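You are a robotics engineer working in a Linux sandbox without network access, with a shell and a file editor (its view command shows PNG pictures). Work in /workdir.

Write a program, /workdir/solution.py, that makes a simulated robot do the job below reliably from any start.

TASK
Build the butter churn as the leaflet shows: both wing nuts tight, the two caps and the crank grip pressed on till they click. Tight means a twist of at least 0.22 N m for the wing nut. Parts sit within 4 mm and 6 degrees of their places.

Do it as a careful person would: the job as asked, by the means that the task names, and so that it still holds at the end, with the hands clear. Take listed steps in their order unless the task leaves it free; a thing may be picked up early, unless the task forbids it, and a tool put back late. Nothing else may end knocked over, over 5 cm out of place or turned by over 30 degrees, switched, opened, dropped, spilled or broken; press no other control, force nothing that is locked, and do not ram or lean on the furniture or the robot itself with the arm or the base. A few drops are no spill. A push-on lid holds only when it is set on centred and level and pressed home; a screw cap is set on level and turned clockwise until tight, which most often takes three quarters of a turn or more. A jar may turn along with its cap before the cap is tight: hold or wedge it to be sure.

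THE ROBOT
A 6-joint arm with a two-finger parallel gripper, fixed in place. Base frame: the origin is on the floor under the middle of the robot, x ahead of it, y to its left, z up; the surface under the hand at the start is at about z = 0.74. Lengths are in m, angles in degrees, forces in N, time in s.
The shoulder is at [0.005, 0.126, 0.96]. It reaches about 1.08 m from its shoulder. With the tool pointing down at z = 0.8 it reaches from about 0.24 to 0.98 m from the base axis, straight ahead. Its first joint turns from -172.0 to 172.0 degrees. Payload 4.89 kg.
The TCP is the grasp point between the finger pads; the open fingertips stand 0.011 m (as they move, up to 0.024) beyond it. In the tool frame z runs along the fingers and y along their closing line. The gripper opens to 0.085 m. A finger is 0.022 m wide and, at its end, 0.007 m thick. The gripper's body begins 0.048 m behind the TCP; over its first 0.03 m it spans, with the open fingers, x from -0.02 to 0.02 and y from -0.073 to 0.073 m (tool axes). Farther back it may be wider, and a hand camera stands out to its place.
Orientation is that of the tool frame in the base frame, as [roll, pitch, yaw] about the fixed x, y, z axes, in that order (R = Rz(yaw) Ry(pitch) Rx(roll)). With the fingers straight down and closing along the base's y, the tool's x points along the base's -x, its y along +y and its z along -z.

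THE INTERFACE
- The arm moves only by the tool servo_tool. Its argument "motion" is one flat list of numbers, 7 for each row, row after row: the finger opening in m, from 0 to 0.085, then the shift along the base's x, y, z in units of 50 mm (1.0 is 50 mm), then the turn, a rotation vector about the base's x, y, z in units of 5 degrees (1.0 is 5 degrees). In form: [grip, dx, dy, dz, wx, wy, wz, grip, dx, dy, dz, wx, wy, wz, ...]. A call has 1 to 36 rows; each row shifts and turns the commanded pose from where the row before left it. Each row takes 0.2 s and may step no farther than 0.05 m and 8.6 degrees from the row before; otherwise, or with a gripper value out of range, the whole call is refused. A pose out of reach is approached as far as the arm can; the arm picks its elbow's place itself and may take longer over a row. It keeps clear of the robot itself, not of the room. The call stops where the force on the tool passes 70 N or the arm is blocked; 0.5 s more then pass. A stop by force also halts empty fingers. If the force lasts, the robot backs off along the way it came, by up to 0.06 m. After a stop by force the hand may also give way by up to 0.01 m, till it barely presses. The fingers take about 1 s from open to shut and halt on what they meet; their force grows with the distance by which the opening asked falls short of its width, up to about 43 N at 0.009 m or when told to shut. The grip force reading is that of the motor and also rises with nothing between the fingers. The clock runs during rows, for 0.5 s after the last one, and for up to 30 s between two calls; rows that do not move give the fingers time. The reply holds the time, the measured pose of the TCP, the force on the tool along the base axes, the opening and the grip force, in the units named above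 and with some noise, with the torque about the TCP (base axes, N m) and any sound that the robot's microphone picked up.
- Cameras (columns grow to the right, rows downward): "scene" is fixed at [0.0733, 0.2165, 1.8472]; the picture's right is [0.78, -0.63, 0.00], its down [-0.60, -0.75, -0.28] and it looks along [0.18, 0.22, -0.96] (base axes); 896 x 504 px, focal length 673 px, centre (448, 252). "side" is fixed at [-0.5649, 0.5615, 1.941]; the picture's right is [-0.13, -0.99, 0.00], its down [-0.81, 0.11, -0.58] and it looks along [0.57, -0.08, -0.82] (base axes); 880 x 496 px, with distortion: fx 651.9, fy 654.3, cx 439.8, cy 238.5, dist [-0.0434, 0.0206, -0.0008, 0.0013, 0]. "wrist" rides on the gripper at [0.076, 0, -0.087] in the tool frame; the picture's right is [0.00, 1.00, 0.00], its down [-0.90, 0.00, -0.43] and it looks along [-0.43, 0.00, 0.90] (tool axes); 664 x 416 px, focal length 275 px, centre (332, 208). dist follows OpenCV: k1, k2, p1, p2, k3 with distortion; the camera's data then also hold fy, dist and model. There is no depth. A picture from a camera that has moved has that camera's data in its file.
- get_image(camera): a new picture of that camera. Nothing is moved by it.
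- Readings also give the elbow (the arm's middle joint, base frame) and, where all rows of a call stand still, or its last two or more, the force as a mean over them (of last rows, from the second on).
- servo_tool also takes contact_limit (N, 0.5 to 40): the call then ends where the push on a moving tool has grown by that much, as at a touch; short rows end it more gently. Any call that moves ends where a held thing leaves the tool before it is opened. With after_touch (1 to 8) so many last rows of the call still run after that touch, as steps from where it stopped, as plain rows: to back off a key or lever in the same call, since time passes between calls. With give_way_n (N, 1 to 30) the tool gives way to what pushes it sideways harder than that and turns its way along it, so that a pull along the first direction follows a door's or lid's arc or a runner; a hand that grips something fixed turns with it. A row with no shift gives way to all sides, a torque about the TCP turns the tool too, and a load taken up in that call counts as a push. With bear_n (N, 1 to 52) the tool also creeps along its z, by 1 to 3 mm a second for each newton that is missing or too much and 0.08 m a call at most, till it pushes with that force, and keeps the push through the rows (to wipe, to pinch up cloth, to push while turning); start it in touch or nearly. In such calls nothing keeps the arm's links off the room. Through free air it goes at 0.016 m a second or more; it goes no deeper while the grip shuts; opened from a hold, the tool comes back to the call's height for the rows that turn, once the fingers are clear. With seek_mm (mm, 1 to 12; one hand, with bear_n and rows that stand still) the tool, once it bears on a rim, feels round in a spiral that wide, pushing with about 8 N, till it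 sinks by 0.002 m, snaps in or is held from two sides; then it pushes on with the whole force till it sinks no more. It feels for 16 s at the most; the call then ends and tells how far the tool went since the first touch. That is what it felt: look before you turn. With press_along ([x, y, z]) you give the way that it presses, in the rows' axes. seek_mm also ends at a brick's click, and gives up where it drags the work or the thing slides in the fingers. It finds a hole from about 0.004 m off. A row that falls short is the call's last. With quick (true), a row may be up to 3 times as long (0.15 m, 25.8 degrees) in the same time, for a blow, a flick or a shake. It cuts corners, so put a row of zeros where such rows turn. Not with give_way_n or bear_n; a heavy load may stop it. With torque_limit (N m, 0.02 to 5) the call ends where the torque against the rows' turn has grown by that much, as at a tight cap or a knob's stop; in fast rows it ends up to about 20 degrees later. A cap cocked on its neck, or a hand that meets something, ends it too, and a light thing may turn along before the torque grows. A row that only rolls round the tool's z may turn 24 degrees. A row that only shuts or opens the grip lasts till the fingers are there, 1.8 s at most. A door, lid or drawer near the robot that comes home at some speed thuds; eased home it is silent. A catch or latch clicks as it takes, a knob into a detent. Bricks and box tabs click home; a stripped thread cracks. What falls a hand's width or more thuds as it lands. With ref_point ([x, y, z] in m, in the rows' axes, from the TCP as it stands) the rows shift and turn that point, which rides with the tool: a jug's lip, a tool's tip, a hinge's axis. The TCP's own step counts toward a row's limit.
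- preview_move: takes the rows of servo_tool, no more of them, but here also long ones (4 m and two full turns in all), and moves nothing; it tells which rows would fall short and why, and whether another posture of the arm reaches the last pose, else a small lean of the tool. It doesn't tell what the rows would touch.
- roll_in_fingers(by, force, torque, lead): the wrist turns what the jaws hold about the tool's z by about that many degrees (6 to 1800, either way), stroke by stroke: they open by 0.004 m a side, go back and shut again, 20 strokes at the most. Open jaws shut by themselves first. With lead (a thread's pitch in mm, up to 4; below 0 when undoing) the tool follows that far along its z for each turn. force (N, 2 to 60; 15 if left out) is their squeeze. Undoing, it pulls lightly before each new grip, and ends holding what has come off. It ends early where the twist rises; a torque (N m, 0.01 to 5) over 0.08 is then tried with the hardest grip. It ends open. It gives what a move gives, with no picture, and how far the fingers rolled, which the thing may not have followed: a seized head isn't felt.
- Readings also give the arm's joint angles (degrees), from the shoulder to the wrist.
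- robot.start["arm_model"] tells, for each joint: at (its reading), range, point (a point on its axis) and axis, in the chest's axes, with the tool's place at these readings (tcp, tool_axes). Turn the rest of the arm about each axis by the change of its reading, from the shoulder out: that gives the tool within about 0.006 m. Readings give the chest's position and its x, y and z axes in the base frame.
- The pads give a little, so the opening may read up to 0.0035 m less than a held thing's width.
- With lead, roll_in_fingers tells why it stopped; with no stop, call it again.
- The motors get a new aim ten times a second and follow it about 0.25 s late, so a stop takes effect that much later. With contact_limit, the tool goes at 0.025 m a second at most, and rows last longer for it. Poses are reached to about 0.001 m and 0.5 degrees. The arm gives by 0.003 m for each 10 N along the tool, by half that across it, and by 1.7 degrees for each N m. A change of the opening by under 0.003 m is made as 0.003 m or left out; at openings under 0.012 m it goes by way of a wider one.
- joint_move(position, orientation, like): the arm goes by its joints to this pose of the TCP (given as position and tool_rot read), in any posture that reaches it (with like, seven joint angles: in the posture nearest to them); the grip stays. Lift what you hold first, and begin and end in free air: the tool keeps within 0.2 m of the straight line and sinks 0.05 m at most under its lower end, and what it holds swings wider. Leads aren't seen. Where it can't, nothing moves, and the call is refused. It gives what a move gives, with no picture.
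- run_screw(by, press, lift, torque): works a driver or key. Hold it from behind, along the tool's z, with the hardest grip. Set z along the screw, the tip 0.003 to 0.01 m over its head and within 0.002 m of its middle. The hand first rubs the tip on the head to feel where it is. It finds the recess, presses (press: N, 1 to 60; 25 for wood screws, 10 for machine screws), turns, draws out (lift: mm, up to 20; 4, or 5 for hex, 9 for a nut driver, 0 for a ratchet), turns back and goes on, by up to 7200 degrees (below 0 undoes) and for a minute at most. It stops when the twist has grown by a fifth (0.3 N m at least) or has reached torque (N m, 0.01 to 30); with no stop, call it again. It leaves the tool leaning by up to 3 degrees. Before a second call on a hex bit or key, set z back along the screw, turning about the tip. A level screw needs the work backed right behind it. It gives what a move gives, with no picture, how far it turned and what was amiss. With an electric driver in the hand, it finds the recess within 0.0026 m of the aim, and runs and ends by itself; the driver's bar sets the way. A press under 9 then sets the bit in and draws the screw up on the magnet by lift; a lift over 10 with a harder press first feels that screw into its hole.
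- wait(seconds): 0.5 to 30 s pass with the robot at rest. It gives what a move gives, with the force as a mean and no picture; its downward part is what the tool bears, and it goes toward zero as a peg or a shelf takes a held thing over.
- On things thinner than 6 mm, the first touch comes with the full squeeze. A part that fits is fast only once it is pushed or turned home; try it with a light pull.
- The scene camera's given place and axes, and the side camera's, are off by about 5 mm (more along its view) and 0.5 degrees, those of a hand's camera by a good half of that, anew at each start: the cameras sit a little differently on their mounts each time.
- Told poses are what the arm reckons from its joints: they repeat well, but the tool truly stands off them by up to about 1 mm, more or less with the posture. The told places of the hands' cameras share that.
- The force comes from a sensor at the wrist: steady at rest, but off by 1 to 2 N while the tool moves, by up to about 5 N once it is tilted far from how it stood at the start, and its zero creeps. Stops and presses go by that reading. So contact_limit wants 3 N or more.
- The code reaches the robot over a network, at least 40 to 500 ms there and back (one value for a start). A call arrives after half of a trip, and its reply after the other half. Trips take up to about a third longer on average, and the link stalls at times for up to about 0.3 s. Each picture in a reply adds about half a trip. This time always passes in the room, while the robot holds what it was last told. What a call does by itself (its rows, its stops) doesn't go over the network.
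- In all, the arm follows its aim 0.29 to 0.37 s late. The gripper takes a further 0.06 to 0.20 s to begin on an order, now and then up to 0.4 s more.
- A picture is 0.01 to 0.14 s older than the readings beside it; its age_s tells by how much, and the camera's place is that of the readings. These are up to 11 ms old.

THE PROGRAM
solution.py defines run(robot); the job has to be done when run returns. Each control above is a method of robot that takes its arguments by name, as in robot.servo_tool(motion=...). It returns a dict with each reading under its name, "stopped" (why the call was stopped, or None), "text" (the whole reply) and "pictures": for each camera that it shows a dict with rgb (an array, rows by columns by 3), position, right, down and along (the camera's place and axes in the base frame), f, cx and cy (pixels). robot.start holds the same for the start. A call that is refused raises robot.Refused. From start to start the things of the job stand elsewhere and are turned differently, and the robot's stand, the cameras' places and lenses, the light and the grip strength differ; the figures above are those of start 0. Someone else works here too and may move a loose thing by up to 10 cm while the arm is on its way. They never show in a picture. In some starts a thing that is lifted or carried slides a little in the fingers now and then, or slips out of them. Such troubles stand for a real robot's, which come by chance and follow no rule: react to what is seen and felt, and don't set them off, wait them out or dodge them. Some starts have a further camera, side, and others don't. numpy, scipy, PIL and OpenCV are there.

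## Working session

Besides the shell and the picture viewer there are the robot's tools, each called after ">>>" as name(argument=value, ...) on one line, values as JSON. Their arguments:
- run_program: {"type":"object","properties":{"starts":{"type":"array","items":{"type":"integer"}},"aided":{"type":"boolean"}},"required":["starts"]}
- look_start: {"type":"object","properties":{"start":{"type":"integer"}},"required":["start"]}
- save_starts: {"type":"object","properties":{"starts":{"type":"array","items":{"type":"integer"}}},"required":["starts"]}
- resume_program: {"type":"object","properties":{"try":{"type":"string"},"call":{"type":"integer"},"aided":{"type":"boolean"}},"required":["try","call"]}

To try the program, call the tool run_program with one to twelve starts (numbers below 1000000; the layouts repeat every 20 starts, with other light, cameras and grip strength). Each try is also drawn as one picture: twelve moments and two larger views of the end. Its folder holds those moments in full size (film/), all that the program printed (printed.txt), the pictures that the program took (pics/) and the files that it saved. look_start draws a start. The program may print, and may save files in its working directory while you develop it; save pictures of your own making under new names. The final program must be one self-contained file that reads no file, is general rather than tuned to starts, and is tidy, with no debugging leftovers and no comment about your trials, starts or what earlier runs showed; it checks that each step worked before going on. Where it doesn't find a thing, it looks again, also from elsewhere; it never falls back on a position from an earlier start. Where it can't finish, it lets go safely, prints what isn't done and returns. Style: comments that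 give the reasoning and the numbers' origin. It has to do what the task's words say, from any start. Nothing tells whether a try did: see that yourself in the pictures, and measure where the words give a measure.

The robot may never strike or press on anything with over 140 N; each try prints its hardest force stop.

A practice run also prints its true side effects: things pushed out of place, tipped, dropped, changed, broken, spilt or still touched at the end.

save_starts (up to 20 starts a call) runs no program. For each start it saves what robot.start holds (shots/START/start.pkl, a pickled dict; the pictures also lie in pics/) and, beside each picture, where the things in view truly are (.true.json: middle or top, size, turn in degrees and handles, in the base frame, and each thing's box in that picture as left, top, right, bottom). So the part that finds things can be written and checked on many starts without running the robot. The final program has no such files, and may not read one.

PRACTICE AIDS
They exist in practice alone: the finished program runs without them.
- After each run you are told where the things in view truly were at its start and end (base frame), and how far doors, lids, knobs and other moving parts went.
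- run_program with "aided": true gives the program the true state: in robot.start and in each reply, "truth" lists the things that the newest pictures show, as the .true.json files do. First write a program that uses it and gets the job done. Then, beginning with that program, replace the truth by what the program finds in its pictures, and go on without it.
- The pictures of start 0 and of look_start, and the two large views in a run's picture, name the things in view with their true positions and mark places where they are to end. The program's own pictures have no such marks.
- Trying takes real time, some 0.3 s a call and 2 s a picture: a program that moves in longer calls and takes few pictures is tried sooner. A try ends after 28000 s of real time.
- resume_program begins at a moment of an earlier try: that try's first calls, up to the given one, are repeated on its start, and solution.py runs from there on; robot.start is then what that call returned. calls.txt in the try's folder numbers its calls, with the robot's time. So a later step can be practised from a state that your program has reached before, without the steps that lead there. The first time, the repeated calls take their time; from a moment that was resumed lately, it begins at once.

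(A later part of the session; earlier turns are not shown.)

```bash
cd /workdir && cat src/3_vision.py src/4_arm.py
```

```text
# ------------------------------------------------------------------------------------------ vision

TOOL = frame(turn=(0, 180, 0))   # the tool frame in the hand frame
OPEN = 85.0

# The wrist camera in the hand frame, by its drawing; its axes are the picture's right, down and along.
MOUNT = TOOL @ frame((76.33, 0, -86.66), (0, -25.43, 0)) @ at(yaw=90)

# Straight stretches of the fully open hand's outline as this camera sees it, in the tool frame (the
# -y finger; the other is its mirror image). Measured once from the gripper's pictures.
HAND_OUTLINE = np.array([
    [[-11.18, -42.82, 6.05], [-11.17, -42.76, -24.79]], [[11.15, -48.00, 7.07], [10.99, -42.67, 6.98]],
    [[6.78, -42.31, 9.77], [-4.19, -42.42, 10.03]], [[16.67, -30.80, -47.96], [16.68, -24.24, -55.63]],
    [[10.19, -14.32, -48.92], [10.18, -8.79, -48.92]], [[12.00, -72.96, -48.76], [11.93, -73.98, -41.30]],
    [[7.35, -65.65, -33.60], [7.30, -61.41, -31.96]], [[7.01, -56.03, -22.05], [7.04, -56.02, -12.91]],
    [[10.17, -6.60, -49.27], [10.14, -1.29, -50.67]]])


def finger_length(opening):
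    """How far the fingertips stand below the TCP: they swing on links as the hand shuts."""
    return float(np.interp(opening, [0, 20, 30, 45, 60, 85], [23.8, 23.9, 23.3, 21.7, 18.9, 11.0]))


def hand_blocks(opening):
    """The pads, the links behind them and the palm as boxes (low corner, high corner) in the hand frame."""
    tip, half = -finger_length(opening), opening / 2
    blocks = [((-20, -45, 48), (20, 45, 80))]
    for low, high in (((-11, half, tip), (11, half + 7.5, tip + 38)),
                      ((-11, half + 3, tip + 19), (11, half + 15, tip + 38)),
                      ((-14, half, tip + 38), (14, half + 31, 60))):
        blocks += [(low, high), ((low[0], -high[1], low[2]), (high[0], -low[1], high[2]))]
    return np.array(blocks, float)


def sample(image, pixels):
    """The image's values at any array of pixel positions."""
    flat = pixels.reshape(-1, pixels.shape[-2], 2).astype(np.float32)
    values = cv2.remap(image, flat, None, cv2.INTER_LINEAR, borderMode=cv2.BORDER_REPLICATE)
    return values.reshape(*pixels.shape[:-1], -1)


class View:
    """A wrist picture with the pose of the hand that took it."""

    def __init__(self, picture, hand, mount, opening):
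        self.image = cv2.GaussianBlur(picture["rgb"].astype(np.float32), (0, 0), 0.7)
        self.focal = picture["f"]
        self.centre = np.array([picture["cx"], picture["cy"]]) - 0.5
        self.hand, self.mount, self.opening = hand, mount, opening
        self.free = np.zeros(self.image.shape[:2], np.uint8)
        self.free[3:-3, 3:-3] = 1
        for low, high in hand_blocks(opening):
            corners = np.stack(np.meshgrid(*np.c_[low - 0.7, high + 0.7]), -1).reshape(-1, 3)
            cv2.fillConvexPoly(self.free, cv2.convexHull(np.int32(self.project(apply(hand, corners)))), 0)

    @property
    def camera(self):
        return self.hand @ self.mount

    @property
    def eye(self):
        return self.camera[:3, 3]

    def project(self, points):
        local = apply(inv(self.camera), points)
        return local[..., :2] / np.maximum(local[..., 2:], 1.0) * self.focal + self.centre

    def shows(self, pixels):
        """Which pixels lie in the picture and are not covered by the hand."""
        rows, columns = self.free.shape
        pixels = np.rint(pixels).astype(int)
        return self.free[np.clip(pixels[..., 1], 0, rows - 1), np.clip(pixels[..., 0], 0, columns - 1)] > 0

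    def normals(self, points, directions):
        """Pixels of edge points, and the unit normals of their edges in the picture."""
        pixels = self.project(points)
        along = self.project(points + 0.1 * directions) - pixels
        along /= norm(along, axis=1, keepdims=True) + 1e-9
        return pixels, np.c_[along[:, 1], -along[:, 0]]

    def find_edges(self, pixels, normals, reach):
        """Offset and strength of the strongest edge within about `reach` pixels along each normal."""
        steps = np.arange(-reach - 1, reach + 1.01, 0.5)
        line = pixels[:, None] + normals[:, None] * steps[:, None]
        beside = np.c_[-normals[:, 1], normals[:, 0]][:, None] * 0.7
        profile = sum(sample(self.image, line + k * beside) for k in (-1, 0, 1)) / 3
        slope = norm(profile[:, 2:] - profile[:, :-2], axis=2)
        before, here, after, steps = slope[:, :-2], slope[:, 1:-1], slope[:, 2:], steps[2:-2]
        peaks = here * (here >= before) * (here >= after)
        best = np.arange(len(pixels)), np.argmax(peaks * np.exp(-0.5 * (steps / (0.8 * reach)) ** 2), 1)
        bend = np.minimum(before[best] - 2 * here[best] + after[best], -1e-6)
        return steps[best[1]] + np.clip(0.25 * (before[best] - after[best]) / bend, -0.5, 0.5), peaks[best]


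def visible_edges(shape, pose, view, others):
    """The shape's edges (points, directions, weights; base frame) that the view shows past `others`."""
    points, directions, weights = shape.edges(apply(inv(pose), view.eye))
    points, directions = apply(pose, points), directions @ pose[:3, :3].T
    seen = view.shows(view.project(points))
    for other in others:
        if norm(other.pose[:2, 3] - pose[:2, 3]) < other.shape.radius + shape.radius + 150 and seen.any():
            into = inv(other.pose)
            seen[seen] = ~other.shape.hides(apply(into, points[seen]), apply(into, view.eye), 0.3)
    return points[seen], directions[seen], weights[seen]


def fit(shape, pose, views, spread, others=(), pivot=None, reaches=(5, 3, 2, 2)):
    """Moves `pose` until the shape's edges lie on those in the views.

    `spread` is how far it is thought to be off: along and about the axes of `pivot` (by default its own).
    Returns the pose and the share of the model's edges that the pictures confirm.
    """
    pivot = pose if pivot is None else pivot
    local, step, share = inv(pivot) @ pose, np.zeros(6), 0.0
    prior = 1 / (np.array(spread, float) + 1e-4) ** 2

    def posed(step):
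        return pivot @ frame(step[:3], step[3:]) @ local

    for reach in reaches:
        pose, rows = posed(step), []
        for view in views:
            points, directions, weights = visible_edges(shape, pose, view, others)
            if len(points):
                pixels, normals = view.normals(points, directions)
                offsets, strengths = view.find_edges(pixels, normals, reach)
                own = apply(inv(pose), points)
                slopes = [np.sum((view.project(apply(posed(step + 0.01 * axis), own)) - pixels) * normals, 1) / 0.01
                          for axis in np.eye(6)]
                rows.append(np.c_[np.transpose(slopes), offsets, strengths, weights])
        if not rows:
            return pose, 0.0
        rows = np.vstack(rows)
        slopes, (offsets, strengths, weights) = rows[:, :6], rows[:, 6:].T
        # Picture grain makes slopes of up to 3 grey levels a pixel; from 20 on an edge is as good as any.
        trust = weights * np.clip((strengths - 2) / 18, 0, 1)
        change = np.zeros(6)
        for width in np.geomspace(reach, max(0.3, reach / 8), 5):
            # An edge is good to 0.25 pixel, but neighbours err alike: hence 0.7 pixel for each point.
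            weighted = slopes.T * trust / (1 + ((offsets - slopes @ change) / width) ** 2) / 0.7 ** 2
            change = np.linalg.solve(weighted @ slopes + np.diag(prior), weighted @ offsets - prior * step)
        step = step + change
        confirmed = np.clip((strengths - 2) / 4, 0, 1) * np.exp(-0.5 * ((offsets - slopes @ change) / 0.6) ** 2)
        share = np.sum(weights * confirmed) / (np.sum(weights) + 5)
    return posed(step), share


def calibrate(views):
    """The camera's true mount, from where it sees the open hand; it sits about 2 mm off its drawing."""
    # Most views show the light table behind the dark hand, so a high percentile gives a clean outline.
    grey = np.percentile([view.image.mean(2) for view in views], 70, axis=0).astype(np.float32)
    ends = apply(TOOL, np.vstack([HAND_OUTLINE, HAND_OUTLINE[:, ::-1] * [1, -1, 1]]))
    points = (ends[:, :1] + (ends[:, 1:] - ends[:, :1]) * np.linspace(0, 1, 10)[:, None]).reshape(-1, 3)
    directions = np.repeat(ends[:, 1] - ends[:, 0], 10, 0) / 10
    probe = View({"rgb": views[0].image, "f": views[0].focal, "cx": views[0].centre[0] + 0.5,
                  "cy": views[0].centre[1] + 0.5}, np.eye(4), MOUNT, OPEN)

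    def seen_with(step):
        probe.mount = MOUNT @ frame(step[:3], step[3:6])
        return probe.normals(points, directions)

    # The seventh unknown is how far blur shifts a dark-to-light edge, in pixels.
    step, prior = np.zeros(7), 1 / np.array([2.5, 2.5, 2.5, 0.2, 0.2, 0.2, 0.3]) ** 2
    for reach in (24, 16, 10, 6, 3, 2, 2):
        pixels, normals = seen_with(step)
        slopes = np.c_[np.transpose([np.sum((seen_with(step + 0.01 * axis)[0] - pixels) * normals, 1) / 0.01
                                     for axis in np.eye(7)[:6]]), np.ones(len(points))]
        steps = np.arange(-reach, reach + 0.01, 0.25)
        line = pixels[:, None] + normals[:, None] * steps[:, None]
        rise = np.maximum(sample(grey, line + normals[:, None] / 2) - sample(grey, line - normals[:, None] / 2), 0)[..., 0]
        peak = steps[np.argmax(rise * np.exp(-0.5 * (steps / reach) ** 2), 1)]
        around = rise ** 2 * (abs(steps - peak[:, None]) <= 1.5)
        offsets = around @ steps / (around.sum(1) + 1e-9) - step[6]
        trust = np.clip(rise.max(1) / 8, 0, 1) * (pixels[:, 1] < len(grey) - 4) * (abs(pixels - probe.centre)[:, 0] < 328)
        change = np.zeros(7)
        for width in np.geomspace(reach, max(0.2, reach / 8), 6):
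            weighted = slopes.T * trust / (1 + ((offsets - slopes @ change) / width) ** 2) / 0.25 ** 2
            change = np.linalg.solve(weighted @ slopes + np.diag(prior), weighted @ offsets - prior * step)
        step = step + change
    return MOUNT @ frame(step[:3], step[3:6]), np.median(abs(offsets - slopes @ change))


def likeness(colours, colour):
    """0 to 1: how well colours match a given one. Lamps change brightness far more than they change hue."""
    ratio = np.log((colours + 10) / (np.array(colour, np.float32) + 10))
    brightness = ratio.mean(-1, keepdims=True)
    return np.exp(-0.5 * ((brightness[..., 0] / 0.5) ** 2 + (norm(ratio - brightness, axis=-1) / 0.2) ** 2))


def colour_match(shape, pose, views):
    """How well the shape's top faces have their colours, in the view where they match best."""
    matches = []
    for view in views:
        eye, found = apply(inv(pose), view.eye), []
        for slab in (slab for slab in shape.slabs if slab.colour):
            inward = np.c_[-slab.tangents[:, 1], slab.tangents[:, 0]] * min(-0.8 * slab.distances.min(), 3)
            points = np.c_[slab.rim + inward, np.full(len(inward), slab.top)]
            pixels = view.project(apply(pose, points[~shape.hides(points, eye, -0.4)]))
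            found += list(likeness(sample(view.image, pixels), slab.colour)[view.shows(pixels)]) if len(pixels) else []
        matches += [np.median(found)] if found else []
    return max(matches, default=0.0) if any(slab.colour for slab in shape.slabs) else 1.0


def grain(image):
    """The direction of an image's edges as (cos, sin) of twice its angle, fading where they are faint."""
    image = cv2.GaussianBlur(image, (0, 0), 0.6).reshape(*image.shape[:2], -1)
    down, right = np.gradient(image, axis=(0, 1))
    scale = np.sum(right ** 2 + down ** 2, 2) + 5.0 ** 2
    return np.sum(right ** 2 - down ** 2, 2) / scale, np.sum(2 * right * down, 2) / scale


def scan(shape, view, base, centre, half, count):
    """The likeliest poses of the shape standing at height `base`, within `half` of `centre` in x and y.

    The picture is redrawn as seen from straight above, once for each slab's height, and matched against
    the slabs' outlines and colours at every place and turn.
    """
    pixel = (view.eye[2] - base) / view.focal
    cell = max(pixel, min(shape.radius / 14, 3.0))
    reach = int(shape.radius / cell) + 3
    line = np.arange(-int(half / cell) - reach, int(half / cell) + reach + 1) * cell
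    grid = np.stack(np.meshgrid(centre[0] + line, centre[1] + line, [0.0]), -1)[:, :, 0]
    patch = np.stack(np.meshgrid(*[np.arange(-reach, reach + 1) * cell] * 2, [0.0]), -1)[:, :, 0]
    image = cv2.GaussianBlur(view.image, (0, 0), 0.4 * cell / pixel)
    layers = []
    for slab in shape.slabs:
        if base + slab.top < view.eye[2] - 40:
            pixels = view.project(grid + [0, 0, base + slab.top])
            colours, shown = sample(image, pixels), view.shows(pixels).astype(np.float32)
            layers.append((slab, [part * shown for part in grain(colours)],
                           slab.colour and likeness(colours, slab.colour) * shown))

    def match(field, template):
        return cv2.filter2D(field, -1, np.float32(template), borderType=cv2.BORDER_CONSTANT)

    turns = max(1, int(np.ceil(np.radians(shape.period) * shape.radius / (3 * cell))))
    scores = []
    for yaw in np.arange(turns) * shape.period / turns:
        own = apply(at(yaw=-yaw), patch)
        edges, edge_total, tint, tint_total = 0, 0, 0, 0
        for slab, directions, tints in layers:
            inside = np.clip(0.5 - slab.distance(own) / cell, 0, 1)
            bare = np.all([other.distance(own) > -1 for other in shape.slabs if other.top > slab.top], 0)
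            for field, template in zip(directions, grain(np.float32(20 * inside))):
                edges, edge_total = edges + match(field, template * bare), edge_total + np.sum((template * bare) ** 2)
            if slab.colour:
                tint, tint_total = tint + match(tints, inside * bare), tint_total + np.sum(inside * bare)
        scores.append(edges / edge_total * (tint / tint_total if tint_total else 1))
    best, poses = np.max(scores, 0), []
    for _ in range(count):
        row, column = np.unravel_index(np.argmax(best), best.shape)
        turn = np.argmax([score[row, column] for score in scores])
        poses.append(at(*grid[row, column, :2], base, turn * shape.period / turns))
        best[norm(grid - grid[row, column], axis=2) < min(shape.radius, 25)] = -1
    return poses

# --------------------------------------------------------------------------------------------- arm

def shoulder_angle(point):
    """The first joint's angle with the TCP above `point`: its axis is at x = 60, the wrist 134 beside the arm."""
    offset = np.asarray(point)[:2] - [60, 0]
    return bearing(offset) - np.degrees(np.arcsin(min(134 / norm(offset), 1)))


def wrist_roll(hand):
    """The last joint's angle; it stops at about 170 either way."""
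    return wrap(shoulder_angle(hand[:3, 3]) - yaw_of(hand))


def within_reach(hand):
    """The pose, drawn in or pushed out to where the arm reaches with the fingers down.

    Upper arm and forearm span 817 from the shoulder at z = 960 to a wrist 242 above and 100 behind the TCP.
    Close by, the wrist would meet the robot's body; preview_move gave those limits.
    """
    place, height = hand[:2, 3], hand[2, 3]
    place = place * max(np.interp(height, [800, 900, 1020, 1110], [305, 345, 390, 410]) / norm(place), 1)
    farthest = np.hypot(np.sqrt(812 ** 2 - (height + 242 - 960) ** 2) + 100, 134)
    place = [60, 0] + (place - [60, 0]) * min(farthest / norm(place - [60, 0]), 1)
    return at(*place - hand[:2, 3]) @ hand


def path(start, goal, pace, ease=False):
    """Poses on the straight way to `goal`, at most `pace` and 8 degrees apart, rolling the way the wrist can."""
    swing = (shoulder_angle(goal[:3, 3]) - shoulder_angle(start[:3, 3])) - (wrist_roll(goal) - wrist_roll(start))
    leans = [turn_of(inv(level(pose)) @ pose) for pose in (start, goal)]
    count = max(norm((goal - start)[:3, 3]) / pace, (abs(swing) + norm(leans[1] - leans[0])) / 8)
    shares = np.linspace(0, 1, int(count * (1.6 if ease else 1)) + 2)[1:]
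    if ease:
        shares = (1 - np.cos(np.pi * shares)) / 2
    return [at(*(start + share * (goal - start))[:3, 3], yaw_of(start) + share * swing)
            @ frame(turn=leans[0] + share * (leans[1] - leans[0])) for share in shares]


class Arm:
    """Moves the hand and keeps its latest readings."""

    def __init__(self, robot):
        self.robot, self.mount, self.opening = robot, MOUNT, OPEN
        self.clicks = 0   # push fits heard to snap on, less those heard to pop off
        self.read(robot.start)
        self.aim = self.pose   # rows add to the commanded pose, which the readings miss by up to 0.6

    def read(self, reply):
        tool = frame(1000 * np.array(reply["position"]))
        tool[:3, :3] = Rotation.from_euler("xyz", reply["tool_rot"], degrees=True).as_matrix()
        self.pose = tool @ inv(TOOL)
        self.width = 1000 * reply["gripper_width"]
        self.force, self.torque = np.array(reply["ft_force"]), np.array(reply["ft_torque"])
        self.stopped, self.text = reply["stopped"], reply["text"]
        heard = " ".join(line for line in self.text.splitlines() if line.startswith("heard"))
        self.clicks += heard.count("snap") - heard.count("pop")

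    def run(self, poses, **limits):
        """Sends one row for each pose. Returns whether the robot cut the call short."""
        for first in range(0, len(poses), 36):
            rows, aims = [], [self.aim]
            for pose in poses[first:first + 36]:
                # The robot rounds a row to 0.1; rounding here keeps the sum of the rows known.
                shift, turn = (pose - aims[-1])[:3, 3].round(1), turn_of(pose @ inv(aims[-1])).round(1)
                rows += [self.opening / 1000, *shift / 50, *turn / 5]
                aims.append(frame(aims[-1][:3, 3] + shift, turn) @ at(*-aims[-1][:3, 3]) @ aims[-1])
            try:
                self.read(self.robot.servo_tool(motion=[float(value) for value in rows], **limits))
            except self.robot.Refused as refusal:
                raise Trouble(f"the robot refused a move ({refusal})") from refusal
            self.aim = self.pose if self.stopped or "bear_n" in limits else aims[-1]
            if self.stopped:
                if "on the row's line" in self.text:   # after a touch, the command keeps its sideways miss
                    nearest = min(aims, key=lambda aim: norm((aim - self.pose)[:3, 3]))
                    self.aim = at(z=(self.pose - nearest)[2, 3]) @ nearest
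                return True
        return False

    def move(self, *goals, pace=45):
        """Goes through free air by way of `goals`, and rests at the last so that the readings are steady."""
        for _ in range(2):   # a second time if the reckoned aim proves wrong, as it may after a push
            poses = [self.aim]
            for goal in goals:
                poses += path(poses[-1], goal, pace, ease=True) + [goal]
            if self.run([within_reach(pose) for pose in poses[1:] + [goal]]):
                raise Trouble(f"a move was cut short ({self.stopped})")
            miss = norm((self.pose - goal)[:3, 3])
            if miss < 2:
                return
            self.aim, goals = self.pose, [goal]
        if miss > 4:
            raise Trouble("the arm fell short of its aim")

    def feel(self, goal, limit):
        """Goes towards `goal` until the push has grown by `limit`. Returns how far short of it the hand stopped.

        A fingertip that meets something rigid strikes with about 4 N for each mm a second. So the hand
        goes at 15 mm a second, and at 6 over the last 4 mm, where it expects to touch.
        """
        way = (goal - self.aim)[:3, 3]
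        near = at(*-way * min(4 / (norm(way) + 1e-9), 1)) @ goal
        self.run(path(self.aim, near, 3) + path(near, goal, 1.2), contact_limit=limit)
        return (self.pose - goal)[2, 3]

    def lift(self, height, pace=45):
        self.move(within_reach(at(z=height) @ self.aim), pace=pace)

    def roll(self, goal, pace, about=(0, 0, 0), sink=0.0, **limits):
        """Rolls about the vertical through `about` (hand frame) until the last joint is at `goal`.

        A rising joint angle is clockwise from above. The first row stands still, and so lasts until
        the fingers are at their opening.
        """
        turn, axis = wrist_roll(self.aim) - goal, at(*apply(self.aim, about))
        return self.run([axis @ at(z=-sink * share, yaw=turn * share) @ inv(axis) @ self.aim
                         for share in np.linspace(0, 1, int(abs(turn) / pace) + 2)], **limits)

    def set_opening(self, opening):
        self.opening = float(np.clip(opening, 0, OPEN))
        self.run([self.aim] * 3)

    def settle(self, goal, point, tolerance):
        """Brings `point` (hand frame) to within `tolerance` of where `goal` has it, in x and y.

        The arm ends each move up to 0.6 off its aim and ignores smaller corrections, but the readings
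        show the miss, and it differs with each approach. So the hand steps aside and comes back.
        """
        self.move(goal)
        for turn in range(0, 12 * 137, 137):
            if norm((apply(self.pose, point) - apply(goal, point))[:2]) < tolerance * (1 + turn / 1500):
                break
            # A miss that keeps its direction is an error in the reckoned aim; a quarter of each is put down to that.
            self.aim = at(*(self.pose - self.aim)[:3, 3] / 4) @ self.aim
            self.run([at(*3 * towards(turn), 1) @ goal, goal, goal, goal])

    def look(self):
        picture = self.robot.get_image(camera="wrist")["pictures"]["wrist"]
        hand = self.pose.copy()
        # The picture's axes tell the hand's turn more finely than the readings' tenths of a degree.
        axes = np.transpose([picture["right"], picture["down"], picture["along"]])
        hand[:3, :3] = Rotation.from_matrix(axes @ MOUNT[:3, :3].T).as_matrix()
        return View(picture, hand, self.mount, self.width)
```

```bash
cd /workdir && cat src/5_bench.py
```

```text
# ------------------------------------------------------------------------------------------- bench

TABLE = 740.0
SURVEY_HEIGHT = 1025.0   # of the TCP: the open fingertips pass 9 over the leaflet, the tallest thing on the table
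KIT = [POT, LID, SEAT, BRIDGE, WHEEL, DASHER, DASHER, GEAR, WASHER, BUSH, GRIP, SPACER, AXLE_CAP, SHAFT_CAP,
       NUT, NUT, SHAFT]
# Turns by which a part's teeth or blades repeat, so that only its pin or its square hole tells them apart.
PITCH = {WHEEL: 12, GEAR: 30, DASHER: 60}


class Thing:
    """A part on the bench and where it was last seen."""

    def __init__(self, shape, pose):
        self.shape, self.pose, self.built = shape, pose, False

    def covers(self, pose):
        return self.shape.clearance(apply(inv(self.pose), [[*pose[:2, 3], self.pose[2, 3]]]))[0] < 0 \
            or norm((pose - self.pose)[:2, 3]) < min(self.shape.radius, 50)


def identify(shape, pose, views, others):
    """Fits the shape near `pose` to the nearest views. Returns the pose and a score from 0 to 1."""
    middle = apply(pose, [0, 0, shape.height / 2])
    views = sorted((view for view in views if view.shows(view.project(middle))),
                   key=lambda view: norm(view.eye[:2] - middle[:2]))[:4]
    if len(views) < 2:   # only from two places can a thing be told from its picture on the leaflet
        return pose, 0.0
    lean = 6 if shape is BRIDGE else 0   # long enough to lie across a tray's rim
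    rise = 0 if shape is SHAFT else 5    # its upright edges tell nothing of its height
    pose, share = fit(shape, pose, views, (3, 3, rise, lean, lean, 5 if shape.period else 0), others,
                      reaches=(8, 6, 4, 3, 2, 2) if shape.radius > 45 else (4, 3, 2, 2))
    return pose, share * np.sqrt(colour_match(shape, pose, views))


def best_fit(shape, starts, views, spread, others=(), **options):
    """Like fit, from several starting poses and turns. The first start wins unless another is clearly better."""
    spread = np.array(spread) * [1, 1, 1, 1, 1, shape.period != ROUND]

    def best(poses):
        fits = [fit(shape, pose, views, spread, others, **options) for pose in poses]
        return max(fits, key=lambda result: result[1] + 0.02 * (result is fits[0]))

    # A fit finds its way from a third of a tooth off, and from about 8 degrees for a blade or wing.
    third = min(PITCH.get(shape, 45), 45) / 3
    turns = (0, -third, third) if 0 < shape.period and shape.radius < 45 else (0,)
    pose, share = best([start @ at(yaw=turn) for start in starts for turn in turns])
    if shape in PITCH:
        pose, share = best([pose @ at(yaw=wrap(turn, shape.period)) for turn in range(0, shape.period, PITCH[shape])])
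    return pose, share


class Bench:
    """Knows where things are, and moves the hand between them."""

    def __init__(self, robot):
        self.arm = Arm(robot)
        self.things = []
        self.held, self.in_hand = None, None

    def others(self, thing=None):
        """What may be in the way of `thing`, the part in the fingers included."""
        if self.held:
            self.held.pose = self.arm.pose @ self.in_hand
        return [other for other in self.things if other is not thing]

    def safe_height(self, start, end):
        """The lowest TCP height at which the hand and its load pass over everything between two places."""
        hang, girth = finger_length(self.arm.width), 60.0
        if self.held:
            hang = max(hang, -self.in_hand[2, 3]) + self.held.shape.radius * np.sin(np.radians(tilt_of(self.in_hand)))
            girth = max(girth, norm(self.in_hand[:2, 3]) + self.held.shape.radius)
        way, height = np.linspace(start[:2, 3], end[:2, 3], 40), TABLE + 30 + hang
        for thing in self.others(self.held):
            gap = norm(way - thing.pose[:2, 3], axis=1).min() - thing.shape.radius
            top = thing.pose[2, 3] + thing.shape.height + 15
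            # The camera stands out to 110 from the fingers, but no lower than 50 above the TCP.
            height = max(height, top + hang if gap < girth + 10 else top - 50 if gap < 120 else 0)
        return height

    def travel(self, goal):
        """Up, across and down to `goal`."""
        start = self.arm.aim
        height = max(self.safe_height(start, goal), start[2, 3], goal[2, 3])
        corners = [within_reach(at(z=height - pose[2, 3]) @ pose) for pose in (start, goal) if pose[2, 3] < height - 1]
        self.arm.move(*corners, goal)

    def rise(self):
        """Straight up until the hand and its load are above all that stands there."""
        self.arm.lift(max(self.safe_height(self.arm.aim, self.arm.aim) - self.arm.aim[2, 3], 0), pace=20)

    def survey(self, places, heading):
        """Pictures from high above these places."""
        views, height = [], SURVEY_HEIGHT
        if self.held:
            height -= self.in_hand[2, 3]
        else:
            self.arm.opening = OPEN
        for place in places:
            self.travel(within_reach(at(*place[:2], height, heading)))
            views.append(self.arm.look())
        return views

    def spot(self, shape, views, searched):
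        """Looks for a loose part of this shape, not yet known, in the `searched` ones of the views."""
        base = TABLE if shape is STAND else TABLE + (10 if shape in (SEAT, WASHER, BRIDGE) else 4)   # on sticks, on a tray
        tried, best, best_score = [], None, 0.42   # true parts score 0.5 to 0.9, look-alikes under 0.4
        for view in searched:
            for pose in scan(shape, view, base, view.hand[:2, 3], 230, count=4):
                if any(thing.covers(pose) for thing in self.things) or any(norm(pose - old) < 2 for old in tried):
                    continue
                tried.append(pose)
                pose, score = identify(shape, pose, views, self.things)
                if score > best_score and TABLE - 4 < pose[2, 3] < TABLE + 35:
                    best, best_score = pose, score
        if best is None:
            return None
        self.things.append(Thing(shape, best))
        return self.things[-1]

    def search(self, shape, around):
        """Looks for a part from above `around`, then from ever farther off."""
        views = []
        for distance, count in ((40, 2), (200, 6), (400, 12)):
            for angle in bearing(around) + 90 + np.arange(count) * 360 / count:
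                place = around[:2] + distance * towards(angle)
                views += self.survey([place], bearing(place))
                thing = len(views) > 1 and self.spot(shape, views, views[-2:])
                if thing:
                    return thing, views
        raise Trouble(f"the {shape.name} is nowhere to be seen")

    def take_stock(self):
        """Finds the stand and the parts beside it, and calibrates the camera on the way."""
        # The scene camera was put up to watch the work, so the search begins where it points.
        scene = self.arm.robot.start["pictures"]["scene"]
        eye, along = 1000 * np.array(scene["position"]), np.array(scene["along"])
        self.arm.lift(max(SURVEY_HEIGHT - self.arm.pose[2, 3], 0))
        stand, views = self.search(STAND, eye + along * (TABLE - eye[2]) / along[2])
        # The stand looks the same from both sides; its y axis is taken to point away from the robot.
        if abs(wrap(yaw_of(stand.pose) + 90 - bearing(stand.pose[:2, 3]))) > 90:
            stand.pose = stand.pose @ at(yaw=180)
        stand.built = True
        # One view covers about 400 x 300; these overlap, so that all within an arm's length is seen twice.
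        places = [(side * x, y, 0) for side in (-1, 1) for x, y in ((210, -130), (380, -90), (380, 130), (210, 110))[::-side]]
        sides = self.survey(apply(stand.pose, places), yaw_of(stand.pose) + 90)
        views += sides
        self.arm.mount, _ = calibrate(views)
        for view in views:
            view.mount = self.arm.mount
        stand.pose, _ = identify(STAND, stand.pose, views, ())
        for shape in KIT:
            self.spot(shape, views, sides)
```

```bash
cd /workdir && cat src/6_job.py
```

```text
# --------------------------------------------------------------------------------------------- job

def at_headings(headings):
    return [(0, 0, heading) for heading in headings]


def by_wall(radius):
    """Holds with one finger inside a ring's wall and one outside."""
    return [(*radius * towards(heading - 90), heading) for heading in range(0, 360, 15)]


ANY_WAY = at_headings(range(0, 360, 15))
ON_FLATS = at_headings(np.arange(22.5, 360, 45))   # hubs feel eight-sided, and turn if taken off their flats


class Step:
    """One part's way from the tray to its seat.

    seat:    the part it ends on, and where its origin then is in that part's frame
    peg:     likewise for what its underside meets first on the way down
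    width:   what the pads close on
    tips:    the fingertips' height above the part's underside
    holds:   where the hand may take it: (x, y, heading) in the part's frame
    heading: the hand's best heading at the seat, in the stand's frame (90 is away from the robot)
    play:    how well it has to be lined up with its peg
    rest:    how far above its seat it stops until it is pressed or screwed home
    """

    def __init__(self, shape, seat, peg, width, tips, holds=ANY_WAY, heading=90, play=0.35, rest=0.0):
        self.shape, self.seat, self.peg, self.width, self.tips = shape, seat, peg, width, tips
        self.holds, self.heading, self.play, self.rest = holds, heading, play, rest


SHAFT_TIP = (SHAFT, (0, 0, 173))
AXLE_TIP = (BRIDGE, (0, AXLE_Y, 50))
RING_TOP = (STAND, (0, 0, 36))
# The leaflet's order. Heading 35 takes the fingers past the posts; 160 leaves the wrist room to turn a nut.
STEPS = [
    Step(SEAT, (STAND, (0, 0, 24)), RING_TOP, 15, 1.5, by_wall(42.9), heading=35, play=0.8),
    Step(POT, (STAND, (0, 0, 29)), RING_TOP, 4, 75, by_wall(56.5), heading=35, play=0.6),
    Step(SHAFT, (POT, (0, 0, 3.5)), (POT, (0, 0, 17.3)), 8, 128, at_headings((45, 135, 225, 315)), heading=45),
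    Step(DASHER, (SHAFT, (0, 0, 22)), SHAFT_TIP, 23, 13, ON_FLATS),
    Step(SPACER, (SHAFT, (0, 0, 42)), SHAFT_TIP, 22, 10),
    Step(DASHER, (SHAFT, (0, 0, 62)), SHAFT_TIP, 23, 13, ON_FLATS),
    Step(LID, (POT, (0, 0, 99)), SHAFT_TIP, 28.5, 12),
    Step(BRIDGE, (STAND, (0, 0, 156)), (STAND, (0, 0, 206)), 32, 2,   # the shaft is the first it meets
         [(x, 0, heading) for x in (-30, 30) for heading in (0, 180)]),
    Step(WASHER, (BRIDGE, (0, AXLE_Y, 12)), AXLE_TIP, 26, 0.8),
    Step(BUSH, (BRIDGE, (0, 0, 4)), SHAFT_TIP, 23, 7.5, rest=7),
    *(Step(NUT, (STAND, (x, 0, 168)), (STAND, (x, 0, 179.5)), 17, 3, at_headings((-22.5, 157.5)), heading=160, rest=7.2)
      for x in (POST_X, -POST_X)),
    Step(GEAR, (BRIDGE, (0, 0, 16)), SHAFT_TIP, 19, 13.5, ON_FLATS),
    Step(WHEEL, (BRIDGE, (0, AXLE_Y, 16)), AXLE_TIP, 26, 13.5, ON_FLATS),
    Step(AXLE_CAP, (BRIDGE, (0, AXLE_Y, 40)), AXLE_TIP, 22, 3, rest=0.8),
    Step(SHAFT_CAP, (SHAFT, (0, 0, 163.5)), SHAFT_TIP, 17, 3, rest=0.8),
    Step(GRIP, (WHEEL, (0, CRANK_Y, 12)), (WHEEL, (0, CRANK_Y, 34.3)), 19, 17, rest=0.8),
]
CLICKING = (AXLE_CAP, SHAFT_CAP, GRIP)
TIGHT = 0.36       # N m: the 0.22 asked for, with room for the thread's own drag (0.03) and the sensor's noise
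SEEN = 0.35        # share of a part's edges; it gets 0.45 to 0.9 where it is, and under 0.3 where it isn't


def hand_points(opening):
    """Points all over the hand and its camera, in the hand frame."""
    blocks = [*hand_blocks(opening), np.array([(-105, -30, 55), (-20, 30, 110)]), np.array([(-40, -40, 80), (40, 40, 90)])]
    return np.vstack([np.stack(np.meshgrid(*(np.linspace(a, b, int((b - a) / 7) + 2) for a, b in zip(low, high))),
                               -1).reshape(-1, 3) for low, high in blocks])


class Job(Bench):
    """Takes the parts one by one and builds them in."""

    def __init__(self, robot):
        super().__init__(robot)
        self.taken_from = None       # where the part in the fingers stood
        self.blocked_headings = []   # at which the fingers met something on their way to the present part

    # ---- where things belong

    def built(self, shape):
        return next(thing for thing in self.things if thing.shape is shape and thing.built)

    def spot_on(self, where):
        """The level pose, turned like the stand, at a point given in a built part's frame."""
        shape, point = where
        return at(*apply(self.built(shape).pose, point), yaw_of(self.built(STAND).pose))

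    def seat(self, step):
        """The part's pose on its seat. The wheel is turned so that a gap meets the gear's tooth."""
        seat = self.spot_on(step.seat)
        if step.shape is WHEEL:
            off = wrap(yaw_of(self.built(GEAR).pose) - yaw_of(seat), PITCH[GEAR])
            return seat @ at(yaw=-off * PITCH[WHEEL] / PITCH[GEAR])
        return seat

    def seated_hand(self, step, in_hand):
        """The hand's pose with the part on its seat, in the turn that suits the hand best."""
        seat = self.seat(step)
        period = 5 if step.shape is NUT else step.shape.period or 5
        hands = [seat @ at(yaw=turn) @ inv(in_hand) for turn in np.arange(0, 360, period)]
        return min(hands, key=lambda hand: abs(wrap(yaw_of(hand) - yaw_of(seat) - step.heading)))

    # ---- looking

    def overlook(self, point, heading, radius=0.0, aside=0.0):
        """A picture from as straight above `point` as shows all within `radius` of it."""
        distance = max(130.0, 2 * radius)
        # The picture's edge is 11 degrees behind the vertical.
        back = max(radius + 8 - 0.19 * distance, 0)
        hand = at(*point, heading) @ at(-MOUNT[0, 3] - back, aside, distance - MOUNT[2, 3])
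        hand[2, 3] = max(hand[2, 3], self.safe_height(hand, at(*point)))
        self.travel(within_reach(hand))
        return self.arm.look()

    def measure(self, thing, views, spread, starts=(), **options):
        """Fits a thing anew, and keeps the result if the views do show it. Returns whether they do."""
        pose, share = best_fit(thing.shape, [thing.pose, *starts], views, spread, self.others(thing), **options)
        if share > SEEN:
            thing.pose = pose
        return share > SEEN

    def holding(self, step):
        return self.held is not None and abs(self.arm.width - step.width) < 3.5

    def check_hold(self, step, view):
        """Measures the part in the fingers. Returns how far it has slid since it was last measured."""
        if not self.holding(step):
            raise Trouble("it is not in the fingers")
        shape, pads = step.shape, view.hand @ at(z=-18)
        # The pads fix its place across the closing line; along them it can slide and swing.
        pose, share = best_fit(shape, [view.hand @ self.in_hand], [view], (0.5, 0.3, 0.5, 0.7, 0.7, 2), pivot=pads)
        slid = [pads @ frame((x, 0, z), (0, swing, 0)) @ at(z=18) @ self.in_hand
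                for x, z, swing in ((0, 0, 0), (0, -4, 0), (0, -9, 0), (3, -2, 0), (-3, -2, 0), (0, 0, 8), (0, 0, -8))]
        other, other_share = best_fit(shape, slid, [view], (2, 0.3, 2, 1, 4, 3), pivot=pads, reaches=(8, 5, 3, 2, 2))
        if other_share > share + 0.08:
            pose, share = other, other_share
        if share < SEEN:
            return 0.0
        before, self.in_hand = self.in_hand, inv(view.hand) @ pose
        return norm((self.in_hand - before)[:3, 3])

    def find_stand_again(self):
        """Looks for the stand from above; what is built on it has gone with it."""
        stand, things = self.built(STAND), self.things
        self.things = [thing for thing in things if not thing.built]
        try:
            found = self.search(STAND, stand.pose[:3, 3])[0].pose
        finally:
            self.things = things
        turn = wrap(yaw_of(found) - yaw_of(stand.pose), STAND.period)
        shift = at(*found[:2, 3], stand.pose[2, 3], yaw_of(stand.pose) + turn) @ inv(stand.pose)
        for thing in things:
            if thing.built:
                thing.pose = shift @ thing.pose

    # ---- picking up

    def room(self, hand, opening, things):
        """How far the hand stays from these things."""
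        points = apply(hand, hand_points(opening))
        return min(thing.shape.clearance(apply(inv(thing.pose), points)).min() for thing in things)

    def choose_hold(self, step, thing):
        """The hand's pose in the part's frame: clear of the neighbours, camera towards the robot if it can be."""
        options = []
        for x, y, turn in step.holds:
            hold = at(x, y, step.tips + finger_length(step.width), turn)
            hand, seated = thing.pose @ hold, self.seated_hand(step, inv(hold))
            if max(abs(wrist_roll(hand)), abs(wrist_roll(seated))) > 160 or norm(within_reach(hand) - hand) > 0.1:
                continue
            room = self.room(hand, step.width + 16, self.others(thing))
            own = self.room(hand, step.width + 16, [thing])
            tried = sum(abs(wrap(yaw_of(hand) - heading, 180)) < 30 for heading in self.blocked_headings)
            # In degrees of heading: a mm too close to a neighbour weighs 30, a mm of reach 0.5.
            cost = (abs(wrap(yaw_of(hand) - bearing(hand[:2, 3])))
                    + abs(wrap(yaw_of(seated) - yaw_of(self.built(STAND).pose) - step.heading))
                    + 30 * max(10 - room, 0) + 100 * max(1 - own, 0) + 0.5 * norm(hand[:2, 3]) + 200 * tried)
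            options.append((cost, len(options), hold))
        if not options:
            raise Trouble("it lies out of reach")
        return min(options)[2]

    def find(self, step):
        """The next loose part for this step, and a picture from just above it."""
        shape, around = step.shape, self.built(STAND).pose[:3, 3]
        thing = next((thing for thing in self.things if thing.shape is shape and not thing.built), None)
        for _ in range(3):
            thing = thing or self.search(shape, around)[0]
            heading = yaw_of(thing.pose @ self.choose_hold(step, thing))
            view = self.overlook(apply(thing.pose, [0, 0, shape.height]), heading, shape.radius)
            nudged = scan(shape, view, thing.pose[2, 3], thing.pose[:2, 3], 15, count=1)
            lean = 0.5 * (shape is BRIDGE)
            if self.measure(thing, [view], (2, 2, 0.3, lean, lean, 3), nudged):
                return thing, view
            print(f"The {shape.name} is no longer where it was.")
            self.things.remove(thing)
            thing, around = None, thing.pose[:3, 3]
        raise Trouble("it can't be made out from close by")

    def pick(self, step):
        arm, shape = self.arm, step.shape
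        thing, top_view = self.find(step)
        hold = self.choose_hold(step, thing)
        above = at(z=shape.height - step.tips + 6)
        arm.opening = step.width + 16
        self.travel(thing.pose @ above @ hold)
        view = arm.look()
        # The new picture has to show it on its own, for it may have been moved since the first.
        lean = 2 * (shape is BRIDGE)
        spread = (2, 2, 2 * (shape is not SHAFT), lean, lean, 3 * (shape.period != ROUND))
        if fit(shape, thing.pose, [view], spread, self.others(thing))[1] < SEEN - 0.05:
            raise Trouble("it has moved")
        thing.pose, _ = fit(shape, thing.pose, [top_view, view], spread, self.others(thing), reaches=(4, 3, 2, 2))
        arm.settle(thing.pose @ above @ hold, (0, 0, -20), 0.6)
        if arm.feel(thing.pose @ hold, 6) > 2:
            self.blocked_headings.append(yaw_of(arm.pose))
            raise Trouble("the fingers met something on their way down")
        arm.set_opening(step.width - 10)   # 9 short of its width gives the full squeeze
        self.held, self.in_hand, self.taken_from = thing, inv(arm.pose) @ thing.pose, thing.pose
        self.in_hand[1, 3] = inv(hold)[1, 3]   # the pads have centred it
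        if not self.holding(step):
            raise Trouble("the fingers have missed it")
        arm.lift(25, pace=10)
        self.check_hold(step, arm.look())

    # ---- building in

    def hover(self, step):
        """The hand's pose with the part 7 above its peg, and its square hole turned like the shaft."""
        peg = self.spot_on(step.peg)
        off = wrap(yaw_of(self.built(SHAFT).pose) - yaw_of(peg), 90) if step.shape in (DASHER, GEAR) else 0
        return peg @ at(z=7, yaw=off) @ inv(self.spot_on(step.seat)) @ self.seated_hand(step, self.in_hand)

    def line_up(self, step):
        arm, host = self.arm, self.built(step.peg[0])
        # The shaft stands loose in its socket: its foot stays, but it leans and turns.
        spread = np.array((0.2, 0.2, 0, 1.5, 1.5, 3) if host.shape is SHAFT else (1, 1, 0.2, 0, 0, 0.3 + (host.shape is WHEEL)))
        for attempt in range(2):
            heading = yaw_of(self.seated_hand(step, self.in_hand))
            # The bridge would hide the stand from straight above.
            view = self.overlook(self.spot_on(step.peg)[:3, 3], heading, aside=45 * (step.shape is BRIDGE))
            self.check_hold(step, view)
            if self.measure(host, [view], spread) or attempt:
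                break
            self.find_stand_again()
        for _ in range(3):
            self.travel(self.hover(step))
            view = arm.look()
            if self.check_hold(step, view) < 1.5:
                break
        # Part and peg in one picture: what is wrong with the camera is now wrong with both alike.
        host.pose, _ = fit(host.shape, host.pose, [view], spread / 4, self.others(host), reaches=(3, 2, 2))
        arm.settle(self.hover(step), self.in_hand[:3, 3], step.play)

    def lower(self, step):
        """Feels the part down onto its seat, or as far as the hand can follow it."""
        arm = self.arm
        goal = at(z=step.rest) @ self.seated_hand(step, self.in_hand)
        if step.peg is SHAFT_TIP:   # the shaft's tip must stay 4 below the palm; the part slides down the rest
            goal[2, 3] = max(goal[2, 3], self.spot_on(SHAFT_TIP)[2, 3] - 44)
        if step.shape is SEAT:      # the outer finger can't follow into the stand's ring
            goal[2, 3] = self.spot_on(RING_TOP)[2, 3] + finger_length(step.width) + 0.7
        if step.rest:               # it has to be felt to touch, so that it stands firmly
            goal[2, 3] -= 1.5
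        # Straight down for the first 20 of the peg; only then over to the seat's own place and turn.
        entry = at(z=max((goal - arm.aim)[2, 3], -27)) @ arm.aim
        for target in [entry, goal] if entry[2, 3] > goal[2, 3] + 6 else [at(z=(goal - entry)[2, 3]) @ entry]:
            for sway in (1.0, 2.0, None):
                if arm.feel(target, 5) < (3.5 if step.rest else 2):
                    break
                if sway is None or not self.holding(step):
                    raise Trouble("it won't go onto its seat")
                self.coax(step, sway)

    def coax(self, step, sway):
        """Bears on a part that has caught with about 5 N (1.7 deep), and circles and twists it by `sway`."""
        middle = at(*apply(self.arm.aim, self.in_hand[:3, 3]))
        twist = 3.5 * sway * (step.shape in PITCH)
        ways = [at(*sway * towards(angle), -1.7, twist * np.sin(np.radians(2 * angle))) for angle in range(0, 360, 30)]
        self.arm.run([middle @ way @ inv(middle) @ self.arm.aim for way in ways + [at(z=-1.7)] * 2])

    def screw_on(self, step):
        """Starts the nut on its thread (1.25 a turn), then spins it down and tightens it.

        A firm grip would drag the stand about by the arm's small errors. So, once the nut has taken,
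        the fingers stand 2 a side clear of its hub and drive the wings like a fork.
        """
        arm, seat = self.arm, self.seat(step)
        arm.run([at(z=-1) @ arm.aim] * 2)
        start = wrist_roll(arm.aim)
        arm.roll(110, 8, self.in_hand[:3, 3], sink=(110 - start) / 360 * 1.25, torque_limit=TIGHT)
        nut = self.let_go(step, 46)   # clear of the wings
        fork = at(*apply(arm.aim, self.in_hand[:3, 3])[:2], seat[2, 3] + 2.5 + finger_length(21), yaw_of(arm.aim))
        arm.move(fork)
        turned = 110 - start
        for _ in range(24):
            if wrist_roll(arm.aim) > 50:
                arm.opening = 46
                arm.roll(wrist_roll(arm.aim) - 190, 21)   # half a turn, and 10 degrees so as not to shut on the wings
                turned -= 10
            arm.opening, start = 21, wrist_roll(arm.aim)
            # It seats after about 2100 degrees; the twist then grows by 0.014 N m a degree.
            arm.roll(110, 21 if turned < 1500 else 10, torque_limit=0.15)
            turned += wrist_roll(arm.aim) - start
            if "torque grew" in arm.text and self.tighten():
                break
        else:
            arm.set_opening(46)
            raise Trouble("it doesn't get tight")
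        nut.pose = at(*seat[:3, 3], yaw_of(arm.pose) + 35)   # the wings trail the fork by that
        arm.set_opening(46)
        return nut

    def tighten(self):
        """Turns on in steps of 4 degrees. Returns whether the twist, read at rest, got to TIGHT."""
        while wrist_roll(self.arm.aim) < 155:
            self.arm.run([self.arm.aim @ at(yaw=-4)] * 3)
            if self.arm.torque[2] > TIGHT:
                return True
        return False

    def let_go(self, step, opening):
        """Opens the hand; the part now counts as built in."""
        thing, seat = self.held, self.seat(step)
        thing.pose = at(*seat[:3, 3], yaw_of(self.arm.pose @ self.in_hand))
        thing.built, self.held = True, None
        self.arm.set_opening(opening)
        return thing

    def press_home(self, step, clicks):
        """Presses on the part with the fingertips; in the grip it would slide at about 20 N.

        A cap or the grip is pressed no harder than it takes to bring the count of clicks to `clicks`.
        The bush, which is silent, gets the full push, with the fingers astride the shaft's flats.
        """
        arm, bush = self.arm, step.shape is BUSH
        arm.opening = 12.5 if bush else 2
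        home = self.spot_on(step.seat) @ at(z=step.shape.height + finger_length(arm.opening), yaw=45 if bush else 90)
        arm.run([arm.aim])
        self.travel(at(z=step.rest + 6) @ home)
        arm.feel(at(z=step.rest - 1.5) @ home, 4)
        for force in (30, 50, 50) if bush else (10, 17, 24, 31, 38, 45, 52, 52):
            if arm.clicks >= clicks and not bush:
                break
            arm.run([arm.aim] * 5, bear_n=force)
        proud = (arm.pose - home)[2, 3]
        arm.run([arm.aim] * 4, bear_n=1)
        self.rise()
        return proud < 2 and (bush or arm.clicks >= clicks)

    def confirm(self, step, thing):
        """Whether two pictures show the part on its seat, within the 4 mm and 6 degrees allowed."""
        views = [self.arm.look()]
        views.append(self.overlook(apply(thing.pose, [0, 0, step.shape.height]), yaw_of(self.arm.aim), step.shape.radius))
        seat = at(*self.seat(step)[:3, 3], yaw_of(thing.pose))
        spread, others = (1, 1, 0.5, 0.7, 0.7, 3), self.others(thing)
        pose, share = best_fit(step.shape, [seat], views, spread, others)
        proud = max(best_fit(step.shape, [at(z=height) @ seat], views, spread, others)[1] for height in (5, 10))
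        if share < max(SEEN, proud - 0.05) or norm((pose - seat)[:3, 3]) > 3.5 or tilt_of(pose) > 5:
            return False
        thing.pose = at(*pose[:2, 3], seat[2, 3], yaw_of(pose))
        return True

    def attempt(self, step):
        if not self.held:
            self.pick(step)
        self.line_up(step)
        clicks = self.arm.clicks + 1
        self.lower(step)
        thing = self.screw_on(step) if step.shape is NUT else self.let_go(step, step.width + 10)
        self.rise()
        if step.rest and step.shape is not NUT and not self.press_home(step, clicks):
            print(f"The {step.shape.name} was not felt to go home.")
        if not self.confirm(step, thing):
            print(f"The {step.shape.name} is not seen on its seat.")

    def recover(self, step):
        """After a trouble: lets the hand go free, and forgets a hold that it no longer has."""
        arm = self.arm
        arm.run([arm.aim] * 2)
        if self.held and not self.holding(step):
            self.held.pose, self.held = self.taken_from, None
            arm.set_opening(step.width + 16)
        arm.aim = arm.pose
        self.rise()

    def carry_out(self, step):
        self.blocked_headings = []
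        for attempts_left in range(4, -1, -1):
            try:
                return self.attempt(step)
            except Trouble as trouble:
                print(f"The {step.shape.name}: {trouble}.")
                self.recover(step)
                if not attempts_left:
                    raise

    def withdraw(self):
        """Puts back what the hand still holds, and takes the hand clear."""
        arm = self.arm
        if self.held:
            back = self.taken_from @ inv(self.in_hand)
            self.travel(at(z=25) @ back)
            arm.feel(back, 5)
            self.held.pose, self.held = self.taken_from, None
            arm.set_opening(arm.width + 12)
        arm.lift(max(SURVEY_HEIGHT - arm.aim[2, 3], 0))


def run(robot):
    job, left = Job(robot), list(STEPS)
    try:
        job.take_stock()
        while left:
            job.carry_out(left[0])
            left.pop(0)
        print("The churn is built.")
    except Trouble as trouble:
        print(f"Given up: {trouble}. Not built in: {', '.join(step.shape.name for step in left)}.")
    try:
        job.withdraw()
    except Trouble as trouble:
        print(f"The hand could not be taken clear: {trouble}.")
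```

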